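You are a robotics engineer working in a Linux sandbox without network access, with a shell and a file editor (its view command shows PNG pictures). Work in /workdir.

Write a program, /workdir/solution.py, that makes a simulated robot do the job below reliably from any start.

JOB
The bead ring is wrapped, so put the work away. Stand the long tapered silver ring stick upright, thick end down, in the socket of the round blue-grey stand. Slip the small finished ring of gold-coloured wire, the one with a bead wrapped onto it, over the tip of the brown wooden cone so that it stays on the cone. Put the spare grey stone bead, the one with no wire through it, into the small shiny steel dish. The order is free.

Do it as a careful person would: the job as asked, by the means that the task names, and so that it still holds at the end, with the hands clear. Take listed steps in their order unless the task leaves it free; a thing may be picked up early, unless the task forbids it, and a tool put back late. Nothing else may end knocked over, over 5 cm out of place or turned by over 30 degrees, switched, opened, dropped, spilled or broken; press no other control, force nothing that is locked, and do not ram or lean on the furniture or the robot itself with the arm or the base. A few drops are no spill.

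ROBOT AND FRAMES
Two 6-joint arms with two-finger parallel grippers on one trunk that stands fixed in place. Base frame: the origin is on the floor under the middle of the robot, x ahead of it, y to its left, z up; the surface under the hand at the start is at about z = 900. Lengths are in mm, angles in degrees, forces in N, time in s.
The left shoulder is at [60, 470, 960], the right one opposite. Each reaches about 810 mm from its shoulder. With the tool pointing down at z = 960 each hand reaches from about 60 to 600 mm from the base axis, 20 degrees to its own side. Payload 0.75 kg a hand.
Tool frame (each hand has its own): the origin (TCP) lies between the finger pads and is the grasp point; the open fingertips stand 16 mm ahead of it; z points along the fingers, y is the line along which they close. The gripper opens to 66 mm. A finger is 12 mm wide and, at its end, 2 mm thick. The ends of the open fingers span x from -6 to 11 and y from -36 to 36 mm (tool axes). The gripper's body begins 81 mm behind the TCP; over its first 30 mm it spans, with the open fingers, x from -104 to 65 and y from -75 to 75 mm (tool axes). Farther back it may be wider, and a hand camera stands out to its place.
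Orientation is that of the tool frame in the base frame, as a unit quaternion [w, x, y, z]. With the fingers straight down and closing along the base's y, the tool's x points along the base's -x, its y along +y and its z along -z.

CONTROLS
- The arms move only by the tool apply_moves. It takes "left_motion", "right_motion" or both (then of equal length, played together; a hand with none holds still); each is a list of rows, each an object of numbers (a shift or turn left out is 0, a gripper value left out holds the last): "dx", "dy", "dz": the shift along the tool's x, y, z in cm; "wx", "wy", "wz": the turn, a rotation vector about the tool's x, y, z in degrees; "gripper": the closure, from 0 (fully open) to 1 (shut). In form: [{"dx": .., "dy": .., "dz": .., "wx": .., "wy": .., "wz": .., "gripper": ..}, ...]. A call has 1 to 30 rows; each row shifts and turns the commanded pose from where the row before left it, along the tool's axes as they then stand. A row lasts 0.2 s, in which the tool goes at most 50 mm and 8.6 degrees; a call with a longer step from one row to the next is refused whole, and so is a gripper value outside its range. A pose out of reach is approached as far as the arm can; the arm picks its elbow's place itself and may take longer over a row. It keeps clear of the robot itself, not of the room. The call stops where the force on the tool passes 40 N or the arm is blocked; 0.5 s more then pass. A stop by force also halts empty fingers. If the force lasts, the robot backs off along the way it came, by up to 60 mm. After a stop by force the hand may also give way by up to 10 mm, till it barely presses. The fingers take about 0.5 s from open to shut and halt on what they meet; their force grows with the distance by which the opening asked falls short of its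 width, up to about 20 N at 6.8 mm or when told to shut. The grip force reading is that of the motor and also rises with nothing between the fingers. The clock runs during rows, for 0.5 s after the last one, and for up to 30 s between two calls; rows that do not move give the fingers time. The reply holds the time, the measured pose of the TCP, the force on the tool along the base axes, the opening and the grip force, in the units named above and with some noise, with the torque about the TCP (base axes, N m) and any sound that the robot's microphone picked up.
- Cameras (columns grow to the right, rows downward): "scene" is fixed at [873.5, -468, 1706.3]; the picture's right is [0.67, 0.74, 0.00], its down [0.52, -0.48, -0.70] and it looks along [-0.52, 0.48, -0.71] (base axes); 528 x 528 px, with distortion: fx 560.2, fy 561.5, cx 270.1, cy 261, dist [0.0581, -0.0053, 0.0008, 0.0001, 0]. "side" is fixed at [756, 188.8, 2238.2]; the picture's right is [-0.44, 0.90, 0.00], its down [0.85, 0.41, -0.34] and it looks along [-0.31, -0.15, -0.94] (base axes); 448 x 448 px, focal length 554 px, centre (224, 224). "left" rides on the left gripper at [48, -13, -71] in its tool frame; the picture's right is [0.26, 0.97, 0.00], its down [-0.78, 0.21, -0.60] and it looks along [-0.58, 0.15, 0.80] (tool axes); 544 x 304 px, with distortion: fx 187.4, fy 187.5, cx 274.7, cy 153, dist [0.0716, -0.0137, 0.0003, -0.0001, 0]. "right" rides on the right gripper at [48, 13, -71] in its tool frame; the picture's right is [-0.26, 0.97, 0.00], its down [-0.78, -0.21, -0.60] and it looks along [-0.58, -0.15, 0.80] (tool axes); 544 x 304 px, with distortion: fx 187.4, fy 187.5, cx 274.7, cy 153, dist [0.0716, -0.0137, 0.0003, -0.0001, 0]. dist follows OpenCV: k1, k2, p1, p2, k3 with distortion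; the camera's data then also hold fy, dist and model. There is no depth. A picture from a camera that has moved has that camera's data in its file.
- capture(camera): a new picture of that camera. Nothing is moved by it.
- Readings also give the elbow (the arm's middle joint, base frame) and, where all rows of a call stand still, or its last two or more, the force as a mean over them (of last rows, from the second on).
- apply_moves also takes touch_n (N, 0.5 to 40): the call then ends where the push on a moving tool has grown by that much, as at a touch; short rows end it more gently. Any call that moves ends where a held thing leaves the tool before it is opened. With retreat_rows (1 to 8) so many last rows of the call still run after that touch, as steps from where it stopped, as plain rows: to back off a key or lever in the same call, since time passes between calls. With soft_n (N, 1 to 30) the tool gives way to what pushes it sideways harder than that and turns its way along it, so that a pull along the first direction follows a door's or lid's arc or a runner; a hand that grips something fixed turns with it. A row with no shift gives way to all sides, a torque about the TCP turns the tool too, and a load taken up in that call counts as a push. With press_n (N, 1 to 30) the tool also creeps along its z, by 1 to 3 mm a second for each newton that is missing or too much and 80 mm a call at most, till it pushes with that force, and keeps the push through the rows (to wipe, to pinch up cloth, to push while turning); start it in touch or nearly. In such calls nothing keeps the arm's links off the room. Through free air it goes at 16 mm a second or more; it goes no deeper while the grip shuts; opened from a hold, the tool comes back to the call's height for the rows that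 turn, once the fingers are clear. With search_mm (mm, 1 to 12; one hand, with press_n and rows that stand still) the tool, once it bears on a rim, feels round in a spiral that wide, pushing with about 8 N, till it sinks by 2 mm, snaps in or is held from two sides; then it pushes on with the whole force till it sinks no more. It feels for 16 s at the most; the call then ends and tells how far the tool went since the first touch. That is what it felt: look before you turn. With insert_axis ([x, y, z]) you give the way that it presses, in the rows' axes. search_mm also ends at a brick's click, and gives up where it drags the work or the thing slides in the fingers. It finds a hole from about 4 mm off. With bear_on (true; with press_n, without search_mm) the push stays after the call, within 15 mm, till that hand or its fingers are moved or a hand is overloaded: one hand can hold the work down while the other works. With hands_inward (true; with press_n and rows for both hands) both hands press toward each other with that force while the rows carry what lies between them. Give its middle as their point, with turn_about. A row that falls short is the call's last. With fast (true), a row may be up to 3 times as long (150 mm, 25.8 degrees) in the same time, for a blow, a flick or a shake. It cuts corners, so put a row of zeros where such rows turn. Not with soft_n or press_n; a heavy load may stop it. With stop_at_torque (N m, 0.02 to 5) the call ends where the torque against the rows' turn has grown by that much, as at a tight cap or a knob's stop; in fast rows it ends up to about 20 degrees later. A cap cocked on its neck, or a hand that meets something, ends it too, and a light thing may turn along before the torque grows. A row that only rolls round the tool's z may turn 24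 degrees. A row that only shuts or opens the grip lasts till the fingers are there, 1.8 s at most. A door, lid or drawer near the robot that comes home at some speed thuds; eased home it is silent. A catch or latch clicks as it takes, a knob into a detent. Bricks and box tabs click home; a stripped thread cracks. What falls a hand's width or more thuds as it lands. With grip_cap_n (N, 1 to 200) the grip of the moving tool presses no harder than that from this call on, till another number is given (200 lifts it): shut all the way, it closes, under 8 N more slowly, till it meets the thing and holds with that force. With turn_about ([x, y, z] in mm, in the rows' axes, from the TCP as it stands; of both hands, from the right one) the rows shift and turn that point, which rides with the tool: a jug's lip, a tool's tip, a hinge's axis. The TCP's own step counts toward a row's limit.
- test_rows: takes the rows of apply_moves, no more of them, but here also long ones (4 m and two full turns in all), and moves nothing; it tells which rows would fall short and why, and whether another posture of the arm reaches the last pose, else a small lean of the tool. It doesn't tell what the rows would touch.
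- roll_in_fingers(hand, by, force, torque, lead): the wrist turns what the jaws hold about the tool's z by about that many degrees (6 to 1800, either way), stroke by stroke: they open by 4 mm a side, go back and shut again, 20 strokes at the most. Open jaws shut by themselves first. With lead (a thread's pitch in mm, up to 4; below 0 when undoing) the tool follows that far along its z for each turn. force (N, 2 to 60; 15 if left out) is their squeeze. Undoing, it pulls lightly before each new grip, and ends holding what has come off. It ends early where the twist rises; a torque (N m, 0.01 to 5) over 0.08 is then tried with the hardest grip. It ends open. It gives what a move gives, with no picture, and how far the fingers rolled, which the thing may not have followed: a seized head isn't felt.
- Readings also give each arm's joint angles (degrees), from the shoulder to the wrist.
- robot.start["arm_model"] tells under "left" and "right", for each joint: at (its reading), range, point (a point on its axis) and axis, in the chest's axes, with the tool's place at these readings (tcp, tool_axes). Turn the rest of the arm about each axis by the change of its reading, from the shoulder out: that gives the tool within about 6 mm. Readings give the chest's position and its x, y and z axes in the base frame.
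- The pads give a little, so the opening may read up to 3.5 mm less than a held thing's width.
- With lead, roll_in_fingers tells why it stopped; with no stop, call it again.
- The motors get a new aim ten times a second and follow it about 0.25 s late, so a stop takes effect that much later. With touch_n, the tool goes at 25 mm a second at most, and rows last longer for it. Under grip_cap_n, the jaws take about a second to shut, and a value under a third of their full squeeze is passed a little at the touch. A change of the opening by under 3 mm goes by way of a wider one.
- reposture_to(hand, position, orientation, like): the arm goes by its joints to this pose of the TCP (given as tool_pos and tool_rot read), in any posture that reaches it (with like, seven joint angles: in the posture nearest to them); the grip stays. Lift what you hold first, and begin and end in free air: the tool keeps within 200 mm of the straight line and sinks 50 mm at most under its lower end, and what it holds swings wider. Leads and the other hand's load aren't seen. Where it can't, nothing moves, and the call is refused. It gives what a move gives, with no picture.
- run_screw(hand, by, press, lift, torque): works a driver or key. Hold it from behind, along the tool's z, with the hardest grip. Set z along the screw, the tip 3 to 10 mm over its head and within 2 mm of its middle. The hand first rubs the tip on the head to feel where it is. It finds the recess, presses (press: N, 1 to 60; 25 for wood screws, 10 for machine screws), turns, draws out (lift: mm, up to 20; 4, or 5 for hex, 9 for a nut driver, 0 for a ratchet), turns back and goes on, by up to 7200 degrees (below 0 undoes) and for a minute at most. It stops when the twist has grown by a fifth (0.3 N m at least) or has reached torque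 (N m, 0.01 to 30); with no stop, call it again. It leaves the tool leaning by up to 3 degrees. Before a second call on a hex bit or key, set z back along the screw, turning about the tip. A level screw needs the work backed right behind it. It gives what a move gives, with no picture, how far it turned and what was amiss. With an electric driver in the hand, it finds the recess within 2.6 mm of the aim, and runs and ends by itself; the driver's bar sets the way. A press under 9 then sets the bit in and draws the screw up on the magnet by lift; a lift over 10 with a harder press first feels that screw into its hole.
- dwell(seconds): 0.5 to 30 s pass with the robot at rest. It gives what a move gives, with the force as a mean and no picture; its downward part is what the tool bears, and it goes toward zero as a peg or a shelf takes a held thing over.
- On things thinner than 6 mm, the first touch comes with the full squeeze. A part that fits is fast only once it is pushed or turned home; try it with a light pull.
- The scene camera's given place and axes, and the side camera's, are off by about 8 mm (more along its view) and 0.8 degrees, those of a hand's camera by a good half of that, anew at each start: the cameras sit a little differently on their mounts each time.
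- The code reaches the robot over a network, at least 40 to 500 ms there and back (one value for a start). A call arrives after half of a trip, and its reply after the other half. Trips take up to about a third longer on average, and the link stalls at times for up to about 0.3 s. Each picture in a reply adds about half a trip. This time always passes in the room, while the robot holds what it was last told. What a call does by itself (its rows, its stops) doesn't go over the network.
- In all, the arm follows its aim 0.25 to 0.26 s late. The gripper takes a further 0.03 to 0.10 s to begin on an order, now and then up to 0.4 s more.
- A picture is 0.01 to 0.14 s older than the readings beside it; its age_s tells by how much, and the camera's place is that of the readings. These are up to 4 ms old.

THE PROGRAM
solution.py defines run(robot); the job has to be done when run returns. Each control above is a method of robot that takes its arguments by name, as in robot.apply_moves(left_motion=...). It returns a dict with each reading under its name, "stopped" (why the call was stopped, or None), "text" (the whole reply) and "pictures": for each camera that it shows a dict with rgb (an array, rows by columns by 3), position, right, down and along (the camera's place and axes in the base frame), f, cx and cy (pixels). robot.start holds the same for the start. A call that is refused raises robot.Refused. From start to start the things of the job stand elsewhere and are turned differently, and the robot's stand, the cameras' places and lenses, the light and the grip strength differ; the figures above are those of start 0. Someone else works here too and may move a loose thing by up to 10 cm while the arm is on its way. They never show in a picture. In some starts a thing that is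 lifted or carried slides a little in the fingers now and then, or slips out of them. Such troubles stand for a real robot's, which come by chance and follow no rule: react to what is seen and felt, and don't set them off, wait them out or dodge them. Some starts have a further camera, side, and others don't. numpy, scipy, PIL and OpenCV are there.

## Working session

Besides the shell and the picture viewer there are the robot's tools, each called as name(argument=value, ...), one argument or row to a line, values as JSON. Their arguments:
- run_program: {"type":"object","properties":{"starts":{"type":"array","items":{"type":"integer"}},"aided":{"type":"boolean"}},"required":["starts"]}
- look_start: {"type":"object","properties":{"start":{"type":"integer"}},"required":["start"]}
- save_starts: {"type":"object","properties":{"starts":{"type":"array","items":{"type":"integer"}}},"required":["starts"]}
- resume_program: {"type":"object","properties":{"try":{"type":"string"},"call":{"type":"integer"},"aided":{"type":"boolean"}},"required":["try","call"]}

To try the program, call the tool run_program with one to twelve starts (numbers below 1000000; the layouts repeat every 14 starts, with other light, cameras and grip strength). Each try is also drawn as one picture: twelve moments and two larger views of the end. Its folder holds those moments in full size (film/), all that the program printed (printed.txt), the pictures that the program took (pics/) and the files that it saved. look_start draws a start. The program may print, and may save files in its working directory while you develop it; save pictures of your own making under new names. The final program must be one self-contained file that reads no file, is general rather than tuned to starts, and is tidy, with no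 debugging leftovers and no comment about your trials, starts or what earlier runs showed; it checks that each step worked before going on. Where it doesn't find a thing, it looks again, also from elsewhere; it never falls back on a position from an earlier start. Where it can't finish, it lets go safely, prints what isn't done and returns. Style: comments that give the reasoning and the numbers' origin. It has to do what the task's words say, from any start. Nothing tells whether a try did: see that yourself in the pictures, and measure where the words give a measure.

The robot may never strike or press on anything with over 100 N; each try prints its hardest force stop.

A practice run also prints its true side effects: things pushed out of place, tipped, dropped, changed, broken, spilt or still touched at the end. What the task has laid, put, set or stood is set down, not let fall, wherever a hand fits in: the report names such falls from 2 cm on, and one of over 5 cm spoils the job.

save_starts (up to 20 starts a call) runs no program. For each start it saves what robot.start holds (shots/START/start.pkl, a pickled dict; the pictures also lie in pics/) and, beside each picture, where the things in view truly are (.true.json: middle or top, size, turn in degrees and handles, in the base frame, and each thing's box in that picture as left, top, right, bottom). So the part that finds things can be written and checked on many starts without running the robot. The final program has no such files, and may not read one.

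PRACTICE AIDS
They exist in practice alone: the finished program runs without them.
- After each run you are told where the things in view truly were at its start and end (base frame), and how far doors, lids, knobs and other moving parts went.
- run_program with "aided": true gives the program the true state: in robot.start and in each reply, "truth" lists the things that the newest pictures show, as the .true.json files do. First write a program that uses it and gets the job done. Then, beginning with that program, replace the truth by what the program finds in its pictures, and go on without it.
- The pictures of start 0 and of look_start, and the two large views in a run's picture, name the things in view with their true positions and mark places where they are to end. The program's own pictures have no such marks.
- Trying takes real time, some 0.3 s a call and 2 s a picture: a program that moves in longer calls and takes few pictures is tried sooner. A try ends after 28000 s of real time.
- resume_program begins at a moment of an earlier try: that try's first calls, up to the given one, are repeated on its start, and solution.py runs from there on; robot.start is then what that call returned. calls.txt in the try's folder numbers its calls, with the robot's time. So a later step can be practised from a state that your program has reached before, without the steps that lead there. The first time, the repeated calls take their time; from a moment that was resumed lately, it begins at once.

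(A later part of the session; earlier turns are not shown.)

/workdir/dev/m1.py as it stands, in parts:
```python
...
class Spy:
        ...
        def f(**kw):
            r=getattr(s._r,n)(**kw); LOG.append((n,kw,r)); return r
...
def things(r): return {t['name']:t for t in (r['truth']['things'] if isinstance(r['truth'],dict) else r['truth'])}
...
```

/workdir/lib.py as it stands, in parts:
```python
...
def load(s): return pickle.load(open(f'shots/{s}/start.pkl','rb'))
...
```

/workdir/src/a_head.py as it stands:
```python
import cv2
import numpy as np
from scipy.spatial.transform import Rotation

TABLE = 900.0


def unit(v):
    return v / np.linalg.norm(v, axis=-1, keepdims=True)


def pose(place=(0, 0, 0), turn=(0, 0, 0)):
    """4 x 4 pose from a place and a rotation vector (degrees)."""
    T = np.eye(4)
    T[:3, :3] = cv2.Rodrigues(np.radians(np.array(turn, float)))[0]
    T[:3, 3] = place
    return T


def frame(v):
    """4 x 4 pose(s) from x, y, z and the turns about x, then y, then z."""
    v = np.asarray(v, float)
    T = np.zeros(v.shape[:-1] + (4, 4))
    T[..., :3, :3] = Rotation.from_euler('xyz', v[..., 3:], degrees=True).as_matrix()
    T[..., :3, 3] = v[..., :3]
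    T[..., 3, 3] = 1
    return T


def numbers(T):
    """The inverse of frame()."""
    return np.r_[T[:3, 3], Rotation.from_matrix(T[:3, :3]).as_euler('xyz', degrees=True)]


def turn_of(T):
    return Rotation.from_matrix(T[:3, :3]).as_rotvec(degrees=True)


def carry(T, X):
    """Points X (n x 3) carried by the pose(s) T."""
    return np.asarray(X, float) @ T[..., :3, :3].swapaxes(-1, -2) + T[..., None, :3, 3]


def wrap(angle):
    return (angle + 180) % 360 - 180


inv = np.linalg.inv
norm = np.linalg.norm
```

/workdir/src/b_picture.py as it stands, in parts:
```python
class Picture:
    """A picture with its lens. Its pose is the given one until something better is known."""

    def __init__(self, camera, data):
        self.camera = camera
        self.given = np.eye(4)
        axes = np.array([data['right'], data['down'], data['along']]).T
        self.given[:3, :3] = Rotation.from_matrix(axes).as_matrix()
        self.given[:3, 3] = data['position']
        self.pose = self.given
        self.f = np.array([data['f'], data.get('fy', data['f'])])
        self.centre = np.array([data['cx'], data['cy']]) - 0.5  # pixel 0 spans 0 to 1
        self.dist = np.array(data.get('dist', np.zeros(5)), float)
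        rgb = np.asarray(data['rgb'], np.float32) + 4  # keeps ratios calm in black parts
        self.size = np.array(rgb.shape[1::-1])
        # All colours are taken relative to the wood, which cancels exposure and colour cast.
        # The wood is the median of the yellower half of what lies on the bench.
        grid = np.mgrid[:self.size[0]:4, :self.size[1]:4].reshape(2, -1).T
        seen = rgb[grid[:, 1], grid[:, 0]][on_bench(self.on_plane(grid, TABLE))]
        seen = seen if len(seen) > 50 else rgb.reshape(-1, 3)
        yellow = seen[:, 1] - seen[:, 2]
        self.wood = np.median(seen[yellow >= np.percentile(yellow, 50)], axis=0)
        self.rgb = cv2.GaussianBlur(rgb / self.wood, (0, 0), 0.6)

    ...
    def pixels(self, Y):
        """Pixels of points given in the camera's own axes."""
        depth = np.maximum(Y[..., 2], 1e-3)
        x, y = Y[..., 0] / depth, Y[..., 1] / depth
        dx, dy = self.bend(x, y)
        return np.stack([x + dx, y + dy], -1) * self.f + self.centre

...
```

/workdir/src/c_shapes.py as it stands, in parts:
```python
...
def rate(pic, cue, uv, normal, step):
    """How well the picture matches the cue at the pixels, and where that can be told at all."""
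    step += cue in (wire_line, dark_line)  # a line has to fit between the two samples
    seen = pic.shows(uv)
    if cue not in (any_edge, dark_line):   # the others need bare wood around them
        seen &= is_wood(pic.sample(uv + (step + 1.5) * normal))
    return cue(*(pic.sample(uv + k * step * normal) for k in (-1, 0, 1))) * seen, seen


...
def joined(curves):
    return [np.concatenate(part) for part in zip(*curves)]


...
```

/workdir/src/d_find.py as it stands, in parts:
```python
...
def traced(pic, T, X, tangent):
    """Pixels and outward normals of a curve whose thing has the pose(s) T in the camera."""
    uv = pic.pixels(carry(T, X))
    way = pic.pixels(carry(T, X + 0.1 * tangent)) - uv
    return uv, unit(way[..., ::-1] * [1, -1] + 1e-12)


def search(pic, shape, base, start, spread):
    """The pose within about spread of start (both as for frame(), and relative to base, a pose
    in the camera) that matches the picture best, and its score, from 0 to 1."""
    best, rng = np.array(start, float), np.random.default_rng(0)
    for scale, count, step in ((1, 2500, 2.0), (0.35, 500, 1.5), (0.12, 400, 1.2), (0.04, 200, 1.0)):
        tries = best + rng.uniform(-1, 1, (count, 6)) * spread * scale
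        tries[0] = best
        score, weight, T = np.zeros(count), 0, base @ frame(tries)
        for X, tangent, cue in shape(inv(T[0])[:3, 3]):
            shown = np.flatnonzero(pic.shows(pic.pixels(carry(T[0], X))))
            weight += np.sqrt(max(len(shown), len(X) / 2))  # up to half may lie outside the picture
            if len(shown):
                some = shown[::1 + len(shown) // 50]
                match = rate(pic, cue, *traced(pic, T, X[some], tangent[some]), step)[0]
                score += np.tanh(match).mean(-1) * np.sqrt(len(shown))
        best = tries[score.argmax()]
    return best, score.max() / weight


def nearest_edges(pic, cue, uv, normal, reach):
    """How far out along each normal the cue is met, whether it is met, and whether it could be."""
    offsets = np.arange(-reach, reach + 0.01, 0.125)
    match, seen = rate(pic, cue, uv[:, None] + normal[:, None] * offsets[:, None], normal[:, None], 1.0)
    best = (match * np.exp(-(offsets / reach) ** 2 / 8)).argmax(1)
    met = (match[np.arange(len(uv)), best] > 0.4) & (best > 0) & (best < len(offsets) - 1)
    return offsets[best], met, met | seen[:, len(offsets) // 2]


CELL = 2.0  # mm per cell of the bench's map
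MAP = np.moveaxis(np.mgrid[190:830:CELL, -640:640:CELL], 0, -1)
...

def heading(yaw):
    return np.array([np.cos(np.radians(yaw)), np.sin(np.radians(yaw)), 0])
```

```bash
cd /workdir; cat > src/e_belief.py <<'E'


# ---------------------------------------------------------------- what is known, and how well

class Belief:
    """A Kalman filter over named blocks of six numbers: the things' poses, the cameras' mounts
    and the errors of the joints' readings. Every picture of a known thing calibrates the arm."""

    def __init__(self):
        self.slots, self.used = {}, set()
        self.x, self.P = np.zeros(0), np.zeros((0, 0))

    def __contains__(self, name):
        return name in self.slots

    def __getitem__(self, name):
        self.used.add(name)
        return self.x[self.slots[name]].copy()

    def blur(self, name, sigma, keep=1.0):
        i = self.slots[name]
        self.x[i] *= keep
        self.P[i] *= keep
        self.P[:, i] *= keep
        self.P[i, i] += np.square(sigma)

    def reset(self, name, sigma, value=0):
        if name not in self:
            self.slots[name] = len(self.x) + np.arange(6)
            self.x, self.P = np.pad(self.x, (0, 6)), np.pad(self.P, (0, 6))
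        self.blur(name, sigma, keep=0)
        self.x[self.slots[name]] = value

    def slope(self, f):
        """The value of f, which reads this belief, and its derivatives by all the numbers."""
        self.used = set()
        y = f()
        H = np.zeros((len(y), len(self.x)))
        for i in np.concatenate([self.slots[name] for name in self.used]):
            self.x[i] += 0.001
            H[:, i] = (f() - y) / 0.001
            self.x[i] -= 0.001
        return y, H

    def spread(self, seen):
        """Three standard deviations of the pose that seen() gives, in its own axes."""
        back = inv(seen())
        H = self.slope(lambda: numbers(back @ seen()))[1]
        return 3 * np.sqrt(np.abs(np.diag(H @ self.P @ H.T)))

    def fit(self, pic, shape, seen, T):
        """Makes seen(), the believed pose of a shape in the camera, agree with the picture,
        where it was found at T. Changes nothing and is False if that is beyond belief."""
        prior, P = self.x.copy(), self.P
        for reach in (3, 2.5, 2, 1.5):
            X, uv, normal = matches(pic, shape, T, reach)
            if len(X) < 8:
                break
            miss, H = self.slope(lambda: ((pic.pixels(carry(seen(), X)) - uv) * normal).sum(-1))
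            miss += H @ (prior - self.x)
            # Neighbouring points err alike, so an outline counts as 12 points of 0.35 px.
            weight = full = np.full(len(X), 12 / max(len(X), 12) / 0.35 ** 2)
            for _ in range(4):
                A = H.T * weight
                gain = inv(np.eye(len(P)) + A @ H @ P)
                pull = -gain @ A @ miss
                weight = full / (1 + ((miss + H @ P @ pull) / 0.7) ** 2)  # stray edges count less
            self.x = prior + P @ pull
            T = seen()
        # The squared Mahalanobis distance of at most six freedoms passes 28 once in 10000 times.
        if len(X) < 8 or pull @ P @ pull > 28:
            self.x = prior
            return False
        self.P = (P @ gain + gain.T @ P) / 2
        return True
E
cat > src/f_arm.py <<'E'


# ---------------------------------------------------------------- the arms

class Trouble(Exception):
    """A step did not work."""


JOINTS = [0, 1, 3, 4, 5, 6]  # the third of the seven readings stands for no joint
# How far each joint trails its command because of friction, measured by stepping to and fro.
FRICTION = np.array([0.1, 0.9, 0.42, 0.2, 0.4, 0.45])
TIP = np.array([3.0, 0, 16.7])  # the middle of the fingertips' end edges, in the tool frame


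def aim(yaw, tilt=0):
    """The tool points down, then leans towards the heading yaw; its camera is on the low side."""
    return pose(turn=(0, 0, yaw)) @ pose(turn=(0, 180 - tilt, 0))


def raised(T, height):
    return pose((0, 0, height)) @ T


def eased(count):
    """Shares of a way that start and end gently, so that the soft joints don't overshoot."""
    t = np.arange(1, count + 1) / count
    t = (t + t * t * (3 - 2 * t)) / 2
    return np.r_[t[:-1], (3 + np.r_[0, t][-2]) / 4, 1]


class Arm:
    """All poses that go in or out are true ones: the readings plus their believed errors."""

    def __init__(self, bench, side):
        self.bench, self.belief, self.side = bench, bench.belief, side
        start = bench.robot.start
        model = start['arm_model'][side]
        at, point = model['at'], np.array(model['point'])
        self.limits = np.array(model['range'])[JOINTS].T
        self.sense = model['axis'][0][2]  # the left arm mirrors the right one
        self.shoulder = point[1] + np.round(start['chest position'])
        upper = point[3] - point[1]
        self.lengths = norm([upper, point[5] - point[3], model['tcp'] - point[5]], axis=1)
        self.crook = np.degrees(np.arctan2(upper @ heading(self.sense * at[0]), upper[2])) - at[1]
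        # The task puts the errors at some mm and 2 to 6 degrees, mostly in the wrist.
        self.belief.reset(side + ' mount', (2.6, 2.8, 5.3, 0.4, 0.4, 0.4))
        self.belief.reset(side + ' offsets', (0.6, 0.6, 0.6, 2.5, 2, 4.5))
        self.belief.reset(side + ' play', 0)
        self.q = np.zeros(6)
        self.read(start)
        self.command, self.sag, self.opening = self.reading, np.zeros(6), self.gap
        self.mount = inv(self.reading) @ Picture(start['pictures'][side]).pose

    def read(self, reply):
        q = np.array(reply[self.side + '_joint angles'])[JOINTS]
        # The part of the error that comes from play and load is renewed as the arm moves.
        keep = np.exp(-0.02 - np.abs(q - self.q).sum() / 40)
        self.belief.blur(self.side + ' play', PLAY * np.sqrt(1 - keep * keep), keep)
        self.q, self.gap = q, reply[self.side + '_finger_gap']
        w, x, y, z = reply[self.side + '_tool_rot']
        self.reading = pose(reply[self.side + '_tool_pos'], Rotation.from_quat((x, y, z, w)).as_rotvec(True))

    def forward(self, q):
        upper, fore, hand = self.lengths
        return (pose(self.shoulder, (0, 0, self.sense * q[0])) @ pose(turn=(0, q[1] + self.crook, 0))
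                @ pose((0, 0, upper), (0, q[2] - self.crook, 0)) @ pose((0, 0, fore), (0, 0, self.sense * q[3]))
                @ pose(turn=(0, q[4], 0)) @ pose((0, 0, hand), (0, 0, self.sense * q[5])))

    def error(self):
        return self.belief[self.side + ' offsets'] + self.belief[self.side + ' play']

    def joints(self, T, margin=4):
        """The readings at which the tool is at T, or None if a joint or the stretched elbow
        is less than margin degrees from its end."""
        upper, fore, hand = self.lengths
        wrist = T[:3, 3] - hand * T[:3, 2] - self.shoulder
        c = (wrist @ wrist - upper ** 2 - fore ** 2) / (2 * upper * fore)
        if abs(c) > np.cos(np.radians(1.5 * margin)):
            return None
        elbow, yaw = np.degrees([np.arccos(c), np.arctan2(wrist[1], wrist[0])])
        lean = np.degrees(np.arctan2(norm(wrist[:2]), wrist[2]) - np.arctan2(fore * np.sqrt(1 - c * c), upper + fore * c))
        W = inv(pose(turn=(0, 0, yaw)) @ pose(turn=(0, lean + elbow, 0))) @ T
        twist = np.degrees(np.arctan(W[1, 2] / (W[0, 2] + 1e-12)))  # of two wrist postures the less twisted
        W = pose(turn=(0, 0, -twist)) @ W
        pitch, roll = np.degrees([np.arctan2(W[0, 2], W[2, 2]), np.arctan2(W[1, 0], W[1, 1])])
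        s = self.sense
        q = np.array([s * yaw, lean - self.crook, elbow + self.crook, s * twist, pitch, s * roll]) - self.error()
        return q if (q > self.limits[0] + margin).all() and (q < self.limits[1] - margin).all() else None

    def tool(self):
        return self.forward(self.q + self.error()) @ inv(self.forward(self.q)) @ self.reading

    def camera(self):
        return self.tool() @ self.mount @ frame(self.belief[self.side + ' mount'])

    def azimuth(self, X):
        return np.degrees(np.arctan2(X[1] - self.shoulder[1], X[0] - self.shoulder[0]))

    def distance(self, X):
        return norm(X[:2] - self.shoulder[:2])

    def send(self, rows, **options):
        for i in range(0, len(rows), 30):
            reply = self.bench.robot.apply_moves(**{self.side + '_motion': rows[i:i + 30]}, **options)
            for arm in self.bench.arms:
                arm.read(reply)
            if reply['stopped'] or 'out of reach' in reply['text']:
                self.command = self.reading  # the next rows count from where it stopped
                raise Trouble(f"the {self.side} arm stopped: {reply['stopped'] or 'out of reach'}")

    def follow(self, path, free=True, **options):
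        """Moves the joints along the path. Each command leads by the joint's friction and sag;
        at the end it goes back to the middle, where nothing creeps. The sag is learnt from
        where a move through free air ends."""
        path = np.array([self.q, *path])
        steps = np.diff(path, axis=0)
        way = np.sign(steps) * (np.abs(path[-1] - path[0]) + np.abs(steps) > 0.12)  # readings step by 0.1
        lead = self.sag + 0.85 * FRICTION * way
        rows = []
        for q in (path[0] + lead[0], *(path[1:] + lead), *[path[-1] + lead[-1]] * 2, *[path[-1] + self.sag] * 2):
            goal = self.forward(q)
            step = inv(self.command) @ goal
            count = int(max(norm(step[:3, 3]) / 49, norm(turn_of(step)) / 8.5)) + 1  # the rows' limits
            for k in range(count):
                shift, turn = (inv(self.command) @ goal)[:3, 3] / (count - k), turn_of(step) / count
                rows.append(dict(zip(('dx', 'dy', 'dz', 'wx', 'wy', 'wz'), np.r_[shift / 10, turn].tolist())))
                self.command = self.command @ pose(shift, turn)
        rows[0]['gripper'] = 1 - self.opening / 66
        self.send(rows, **options)
        if free:
            self.sag = np.clip(self.sag - 0.6 * np.clip(self.q - path[-1], -1, 1), -2.5, 2.5)

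    def line(self, T, step=20, **options):
        """Straight to T, step mm a row."""
        now = self.tool()
        shift, turn = T[:3, 3] - now[:3, 3], turn_of(inv(now) @ T)
        shares = eased(int(max(norm(shift) / step, norm(turn) / 6)) + 1)
        path = [self.joints(pose(t * shift) @ now @ pose(turn=t * turn), 1) for t in shares]
        if any(q is None for q in path):
            raise Trouble(f'the {self.side} arm cannot go straight there')
        self.follow(path, **options)

    def settle(self, T, within, tries=3):
        """Corrects what a move has left, till the fingertips are within so many mm of their aim."""
        for _ in range(tries):
            if norm(carry(self.tool(), [TIP]) - carry(T, [TIP])) < within:
                return
            self.line(T)

    def travel(self, T, speed=6):
        """To T by the joints, speed degrees a row, in the lowest arc that clears the things."""
        goal = self.joints(T, 1)
        if goal is None:
            raise Trouble(f'the {self.side} arm cannot reach there')

        def arc(lift):
            count = np.abs(goal - self.q).max() / speed, norm((T - self.tool())[:3, 3]) / (5 * speed)
            t = eased(int(max(count) + 2 * lift / speed) + 2)[:, None]
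            return self.q + t * (goal - self.q) + np.minimum(1, 2 - 4 * np.abs(t - 0.5)) * [0, -lift, 0, 0, lift, 0]

        def room(path):
            return self.bench.room(self, np.array([self.forward(q + self.error()) for q in path]))

        needed = min(15, room([self.q, goal]) - 1)
        self.follow(max((arc(lift) for lift in (0, 3, 6, 10, 15, 22)), key=lambda path: min(room(path), needed)))

    def grip(self, opening, force=200):
        self.opening = opening
        self.send([{'gripper': 1 - opening / 66}, {'dx': 0.0}, {'dx': 0.0}], grip_cap_n=force)

    def hull(self):
        """Points on the hand, in the tool frame: fingers and camera as the pictures show them,
        body and wrist as the task gives them."""
        half = max(self.gap, self.opening) / 2
        fingers = [(TIP[0] + sx * (5 + 0.34 * back), sy * (half + 2 + 0.25 * back), TIP[2] - back)
                   for back in range(0, 90, 12) for sx in (-1, 0, 1) for sy in (-1, 1)]
        camera = self.mount[:3, 3] + np.mgrid[-22:23:22, -22:23:22, -23:1:23].reshape(3, -1).T @ self.mount[:3, :3].T
        body = np.mgrid[-104:65:8j, -75:75:7j, -111:-81:2j].reshape(3, -1).T
        wrist = np.mgrid[-40:40:3j, -40:40:3j, -230:-130:4j].reshape(3, -1).T
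        return np.vstack([fingers, camera, body, wrist])


PLAY = np.array([0.12, 0.2, 0.2, 0.35, 0.35, 0.45])
E
python3 - <<'E'
s=open('/workdir/src/b_picture.py').read()
s=s.replace('''    def __init__(self, camera, data):
        self.camera = camera
        self.given = np.eye(4)
        axes = np.array([data['right'], data['down'], data['along']]).T
        self.given[:3, :3] = Rotation.from_matrix(axes).as_matrix()
        self.given[:3, 3] = data['position']
        self.pose = self.given
''','''    def __init__(self, data):
        axes = np.array([data['right'], data['down'], data['along']]).T
        self.pose = pose(data['position'], Rotation.from_matrix(axes).as_rotvec(degrees=True))
''')
open('/workdir/src/b_picture.py','w').write(s)
s=open('/workdir/src/d_find.py').read()
old=s[s.index('def nearest_edges'):s.index('CELL = 2.0')]
new='''def matches(pic, shape, T, reach):
    """The shape's points whose cue is met within reach pixels, the pixels there, and the normals."""
    offsets, found = np.arange(-reach, reach + 0.01, 0.125), []
    for X, tangent, cue in shape(inv(T)[:3, 3]):
        if len(X):
            uv, normal = traced(pic, T, X, tangent)
            match = rate(pic, cue, uv[:, None] + normal[:, None] * offsets[:, None], normal[:, None], 1.0)[0]
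            best = (match * np.exp(-(offsets / reach) ** 2 / 8)).argmax(1)  # of two alike, the nearer
            met = (match[np.arange(len(uv)), best] > 0.4) & (best > 0) & (best < len(offsets) - 1)
            found.append((X[met], (uv + normal * offsets[best, None])[met], normal[met]))
    return joined(found)


'''
s=s.replace(old,new)
s=s.replace("step)[0]\n                score","step)\n                score").replace("normal[:, None], 1.0)[0]","normal[:, None], 1.0)")
s=s.replace('''

def heading(yaw):
    return np.array([np.cos(np.radians(yaw)), np.sin(np.radians(yaw)), 0])
''','')
open('/workdir/src/d_find.py','w').write(s)
s=open('/workdir/src/c_shapes.py').read()
s=s.replace('''"""How well the picture matches the cue at the pixels, and where that can be told at all."""''','''"""How well the picture matches the cue at the pixels; 0 where that can't be told."""''')
s=s.replace("for k in (-1, 0, 1))) * seen, seen","for k in (-1, 0, 1))) * seen")
open('/workdir/src/c_shapes.py','w').write(s)
s=open('/workdir/src/a_head.py').read()
s=s.replace('''def wrap(angle):''','''def heading(yaw):
    return np.array([np.cos(np.radians(yaw)), np.sin(np.radians(yaw)), 0])


def wrap(angle):''')
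open('/workdir/src/a_head.py','w').write(s)
E
tail -5 src/d_find.py; python3 - <<'E'
import pickle
log=pickle.load(open('/workdir/runs/005_start1/log.pkl','rb'))
for n,kw,r in log[1:8]:
    print(n, list(kw), {k:v for k,v in r.items() if k not in ('pictures','truth')})
print(log[0][2]['arm_model'])
E
```

```text
    if name == 'stick':  # either end may be the thick one
        found = np.array([(*(place[:2] - 145 * heading(place[2] + turn)[:2]), place[2] + turn)
                          for place in found[:2] for turn in (0, 180)])
    return found

apply_moves ['left_motion'] {'stopped': None, 'text': "time: 2.7\nleft_tool_pos: [299.9, 469.5, 1149.7]\nleft_tool_rot: [0.001, 0.001, 1.0, -0.001]\nleft_force: [-5.3, -1.2, -8.2]\nleft_wrist_torque: [-0.07, -0.25, 0.02]\nleft_finger_gap: 66.1\nleft_grip_force: 0.0\nleft_joint angles: [0.0, -20.1, 0.0, 93.2, 0.1, 106.8, -0.1]\nleft_elbow: [14.3, 472.3, 1263.7]\nright_tool_pos: [336.9, -351.4, 1152.9]\nright_tool_rot: [-0.002, 0.0, 1.0, -0.002]\nright_force: [4.1, 1.6, 5.5]\nright_wrist_torque: [-0.07, 0.42, 0.05]\nright_finger_gap: 66.0\nright_grip_force: 0.2\nright_joint angles: [23.3, -8.3, 0.0, 81.4, -0.2, 107.3, 23.2]\nright_elbow: [76.5, -465.3, 1265.7]\nleft joints allow a turn about the tool's z of: [170.0, -170.0]\nchest position: [0.0, -0.1, 960.1]\nchest axes: [[1.0, 0.0, 0.0], [0.0, 1.0, 0.0], [0.0, 0.0, 1.0]]", 'time': 2.7, 'left_tool_pos': [299.9, 469.5, 1149.7], 'left_tool_rot': [0.001, 0.001, 1.0, -0.001], 'left_force': [-5.3, -1.2, -8.2], 'left_wrist_torque': [-0.07, -0.25, 0.02], 'left_finger_gap': 66.1, 'left_grip_force': 0.0, 'left_joint angles': [0.0, -20.1, 0.0, 93.2, 0.1, 106.8, -0.1], 'left_elbow': [14.3, 472.3, 1263.7], 'right_tool_pos': [336.9, -351.4, 1152.9], 'right_tool_rot': [-0.002, 0.0, 1.0,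 -0.002], 'right_force': [4.1, 1.6, 5.5], 'right_wrist_torque': [-0.07, 0.42, 0.05], 'right_finger_gap': 66.0, 'right_grip_force': 0.2, 'right_joint angles': [23.3, -8.3, 0.0, 81.4, -0.2, 107.3, 23.2], 'right_elbow': [76.5, -465.3, 1265.7], "left joints allow a turn about the tool's z of": [170.0, -170.0], 'chest position': [0.0, -0.1, 960.1], 'chest axes': [[1.0, 0.0, 0.0], [0.0, 1.0, 0.0], [0.0, 0.0, 1.0]]}
apply_moves ['right_motion'] {'stopped': None, 'text': "time: 6.8\nleft_tool_pos: [300.4, 469.8, 1150.4]\nleft_tool_rot: [0.002, 0.001, 1.0, -0.001]\nleft_force: [-3.4, -0.7, -5.4]\nleft_wrist_torque: [-0.03, -0.25, 0.01]\nleft_finger_gap: 66.1\nleft_grip_force: 0.2\nleft_joint angles: [0.0, -20.1, 0.0, 93.1, 0.1, 106.9, -0.1]\nleft_elbow: [14.3, 472.3, 1263.7]\nright_tool_pos: [501.4, -208.6, 1038.4]\nright_tool_rot: [0.173, 0.0, 0.985, -0.002]\nright_force: [-1.2, -1.9, -0.5]\nright_wrist_torque: [0.19, -0.1, 0.06]\nright_finger_gap: 66.0\nright_grip_force: 0.2\nright_joint angles: [35.1, 19.6, 0.0, 69.8, -11.9, 74.6, 36.6]\nright_elbow: [188.1, -382.2, 1225.0]\nright joints allow a turn about the tool's z of: [130.0, -210.0]\nchest position: [0.0, -0.1, 960.1]\nchest axes: [[1.0, 0.0, 0.0], [0.0, 1.0, 0.0], [0.0, 0.0, 1.0]]", 'time': 6.8, 'left_tool_pos': [300.4, 469.8, 1150.4], 'left_tool_rot': [0.002, 0.001, 1.0, -0.001], 'left_force': [-3.4, -0.7, -5.4], 'left_wrist_torque': [-0.03, -0.25, 0.01], 'left_finger_gap': 66.1, 'left_grip_force': 0.2, 'left_joint angles': [0.0, -20.1, 0.0, 93.1, 0.1, 106.9, -0.1], 'left_elbow': [14.3, 472.3, 1263.7], 'right_tool_pos': [501.4, -208.6, 1038.4], 'right_tool_rot': [0.173, 0.0, 0.985, -0.002], 'right_force': [-1.2, -1.9, -0.5], 'right_wrist_torque': [0.19, -0.1, 0.06], 'right_finger_gap': 66.0, 'right_grip_force': 0.2, 'right_joint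 angles': [35.1, 19.6, 0.0, 69.8, -11.9, 74.6, 36.6], 'right_elbow': [188.1, -382.2, 1225.0], "right joints allow a turn about the tool's z of": [130.0, -210.0], 'chest position': [0.0, -0.1, 960.1], 'chest axes': [[1.0, 0.0, 0.0], [0.0, 1.0, 0.0], [0.0, 0.0, 1.0]]}
capture ['camera'] {'stopped': None, 'text': 'taken', 'taken': ''}
apply_moves ['right_motion'] {'stopped': None, 'text': "time: 9.9\nleft_tool_pos: [300.5, 469.9, 1150.7]\nleft_tool_rot: [0.003, 0.001, 1.0, -0.001]\nleft_force: [-2.9, -0.8, -4.1]\nleft_wrist_torque: [-0.05, -0.17, 0.05]\nleft_finger_gap: 66.1\nleft_grip_force: 0.1\nleft_joint angles: [-0.1, -20.1, 0.0, 93.0, 0.1, 106.9, -0.1]\nleft_elbow: [14.3, 472.3, 1263.7]\nright_tool_pos: [529.7, -212.7, 958.8]\nright_tool_rot: [0.172, 0.001, 0.985, -0.001]\nright_force: [-0.7, -0.4, 1.4]\nright_wrist_torque: [-0.14, 0.4, -0.04]\nright_finger_gap: 66.0\nright_grip_force: 0.0\nright_joint angles: [32.6, 25.6, 0.0, 75.5, -11.9, 62.6, 36.7]\nright_elbow: [213.1, -371.2, 1206.1]\nright joints allow a turn about the tool's z of: [130.0, -210.0]\nchest position: [0.0, -0.1, 960.1]\nchest axes: [[1.0, 0.0, 0.0], [0.0, 1.0, 0.0], [0.0, 0.0, 1.0]]", 'time': 9.9, 'left_tool_pos': [300.5, 469.9, 1150.7], 'left_tool_rot': [0.003, 0.001, 1.0, -0.001], 'left_force': [-2.9, -0.8, -4.1], 'left_wrist_torque': [-0.05, -0.17, 0.05], 'left_finger_gap': 66.1, 'left_grip_force': 0.1, 'left_joint angles': [-0.1, -20.1, 0.0, 93.0, 0.1, 106.9, -0.1], 'left_elbow': [14.3, 472.3, 1263.7], 'right_tool_pos': [529.7, -212.7, 958.8], 'right_tool_rot': [0.172, 0.001, 0.985, -0.001], 'right_force': [-0.7, -0.4, 1.4], 'right_wrist_torque': [-0.14, 0.4, -0.04], 'right_finger_gap': 66.0, 'right_grip_force': 0.0, 'right_joint angles': [32.6, 25.6, 0.0, 75.5, -11.9, 62.6, 36.7], 'right_elbow':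 [213.1, -371.2, 1206.1], "right joints allow a turn about the tool's z of": [130.0, -210.0], 'chest position': [0.0, -0.1, 960.1], 'chest axes': [[1.0, 0.0, 0.0], [0.0, 1.0, 0.0], [0.0, 0.0, 1.0]]}
apply_moves ['right_motion'] {'stopped': None, 'text': "time: 11.8\nleft_tool_pos: [300.5, 469.9, 1150.8]\nleft_tool_rot: [0.003, 0.0, 1.0, -0.001]\nleft_force: [-2.7, 0.7, -3.7]\nleft_wrist_torque: [-0.04, -0.19, 0.03]\nleft_finger_gap: 66.1\nleft_grip_force: 0.0\nleft_joint angles: [-0.1, -20.1, 0.0, 93.0, 0.1, 106.9, -0.1]\nleft_elbow: [14.3, 472.3, 1263.7]\nright_tool_pos: [530.2, -210.7, 960.5]\nright_tool_rot: [0.174, 0.001, 0.985, 0.001]\nright_force: [7.1, 3.9, 3.9]\nright_wrist_torque: [-0.11, 0.4, -0.12]\nright_finger_gap: 66.0\nright_grip_force: 0.0\nright_joint angles: [32.8, 25.6, 0.0, 75.3, -11.9, 62.6, 36.8]\nright_elbow: [213.1, -371.2, 1206.1]\nright joints allow a turn about the tool's z of: [130.0, -210.0]\nchest position: [0.0, -0.1, 960.1]\nchest axes: [[1.0, 0.0, 0.0], [0.0, 1.0, 0.0], [0.0, 0.0, 1.0]]", 'time': 11.8, 'left_tool_pos': [300.5, 469.9, 1150.8], 'left_tool_rot': [0.003, 0.0, 1.0, -0.001], 'left_force': [-2.7, 0.7, -3.7], 'left_wrist_torque': [-0.04, -0.19, 0.03], 'left_finger_gap': 66.1, 'left_grip_force': 0.0, 'left_joint angles': [-0.1, -20.1, 0.0, 93.0, 0.1, 106.9, -0.1], 'left_elbow': [14.3, 472.3, 1263.7], 'right_tool_pos': [530.2, -210.7, 960.5], 'right_tool_rot': [0.174, 0.001, 0.985, 0.001], 'right_force': [7.1, 3.9, 3.9], 'right_wrist_torque': [-0.11, 0.4, -0.12], 'right_finger_gap': 66.0, 'right_grip_force': 0.0, 'right_joint angles': [32.8, 25.6, 0.0, 75.3, -11.9, 62.6, 36.8], 'right_elbow': [213.1, -371.2, 1206.1], "right joints allow a turn about the tool's z of": [130.0, -210.0], 'chest position': [0.0, -0.1, 960.1], 'chest axes':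 [[1.0, 0.0, 0.0], [0.0, 1.0, 0.0], [0.0, 0.0, 1.0]]}
capture ['camera'] {'stopped': None, 'text': 'taken', 'taken': ''}
apply_moves ['right_motion'] {'stopped': None, 'text': "time: 14.9\nleft_tool_pos: [300.5, 470.2, 1150.9]\nleft_tool_rot: [0.002, 0.0, 1.0, -0.001]\nleft_force: [-0.2, -0.6, -0.1]\nleft_wrist_torque: [-0.03, -0.23, 0.05]\nleft_finger_gap: 66.1\nleft_grip_force: 0.1\nleft_joint angles: [-0.1, -20.1, 0.0, 93.0, 0.1, 106.9, -0.2]\nleft_elbow: [14.3, 472.3, 1263.7]\nright_tool_pos: [530.4, -212.4, 922.5]\nright_tool_rot: [0.172, -0.001, 0.985, -0.001]\nright_force: [-4.9, -4.0, 0.7]\nright_wrist_torque: [-0.17, 0.36, -0.11]\nright_finger_gap: 66.0\nright_grip_force: 0.0\nright_joint angles: [32.6, 27.5, 0.0, 79.5, -12.7, 56.9, 37.9]\nright_elbow: [222.3, -363.7, 1199.4]\nright joints allow a turn about the tool's z of: [130.0, -210.0]\nchest position: [0.0, -0.1, 960.1]\nchest axes: [[1.0, 0.0, 0.0], [0.0, 1.0, 0.0], [0.0, 0.0, 1.0]]", 'time': 14.9, 'left_tool_pos': [300.5, 470.2, 1150.9], 'left_tool_rot': [0.002, 0.0, 1.0, -0.001], 'left_force': [-0.2, -0.6, -0.1], 'left_wrist_torque': [-0.03, -0.23, 0.05], 'left_finger_gap': 66.1, 'left_grip_force': 0.1, 'left_joint angles': [-0.1, -20.1, 0.0, 93.0, 0.1, 106.9, -0.2], 'left_elbow': [14.3, 472.3, 1263.7], 'right_tool_pos': [530.4, -212.4, 922.5], 'right_tool_rot': [0.172, -0.001, 0.985, -0.001], 'right_force': [-4.9, -4.0, 0.7], 'right_wrist_torque': [-0.17, 0.36, -0.11], 'right_finger_gap': 66.0, 'right_grip_force': 0.0, 'right_joint angles': [32.6, 27.5, 0.0, 79.5, -12.7, 56.9, 37.9], 'right_elbow': [222.3, -363.7, 1199.4], "right joints allow a turn about the tool's z of": [130.0, -210.0], 'chest position': [0.0, -0.1, 960.1], 'chest axes': [[1.0, 0.0, 0.0], [0.0, 1.0, 0.0], [0.0, 0.0, 1.0]]}
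{'left': {'at': [-0.1, -19.21, 0.0, 90.92, -0.04, 108.79, -0.13], 'range': [[-175.0, 175.0], [-104.0, 70.0], [0.0, 0.0], [2.0, 178.0], [-175.0, 175.0], [-105.0, 126.0], [-175.0, 175.0]], 'point': [[60.0, 470.0, -48.0], [60.0, 470.0, 0.0], [60.0, 470.0, 0.0], [17.5, 469.9, 302.9], [207.4, 470.2, 365.7], [302.4, 470.4, 397.0], [301.4, 470.5, 292.3]], 'axis': [[0.0, 0.0, -1.0], [-0.0017, 1.0, 0.0], [0.0, 0.0, 0.0], [-0.0017, 1.0, 0.0], [-0.9495, -0.0016, -0.3138], [-0.0019, 1.0, 0.0007], [0.0088, -0.0007, 1.0]], 'slides': [False, False, False, False, False, False, False], 'tcp': [300.7, 470.5, 197.3], 'tool_axes': [[-1.0, -0.0004, 0.008], [-0.0004, 1.0, 0.0007], [-0.008, 0.0007, -1.0]]}, 'right': {'at': [23.3, -8.33, 0.0, 81.35, -0.15, 107.42, 23.22], 'range': [[-175.0, 175.0], [-104.0, 70.0], [0.0, 0.0], [2.0, 178.0], [-175.0, 175.0], [-105.0, 126.0], [-175.0, 175.0]], 'point': [[60.0, -470.0, -48.1], [60.0, -470.0, 0.0], [60.0, -470.0, 0.0], [74.2, -463.9, 305.5], [249.9, -388.2, 363.9], [337.7, -350.4, 393.1], [337.1, -350.9, 288.3]], 'axis': [[0.0, 0.0, 1.0], [-0.3956, 0.9184, 0.0], [0.0, 0.0, 0.0], [-0.3956, 0.9184, 0.0], [0.8784, 0.3784, 0.292], [-0.3949, 0.9187, -0.0025], [-0.0061, -0.0053, -1.0]], 'slides': [False, False, False, False, False, False, False], 'tcp': [336.6, -351.4, 193.3], 'tool_axes': [[-1.0, 0.0002, 0.0053], [0.0001, 1.0, -0.0053], [-0.0053, -0.0053, -1.0]]}}
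```

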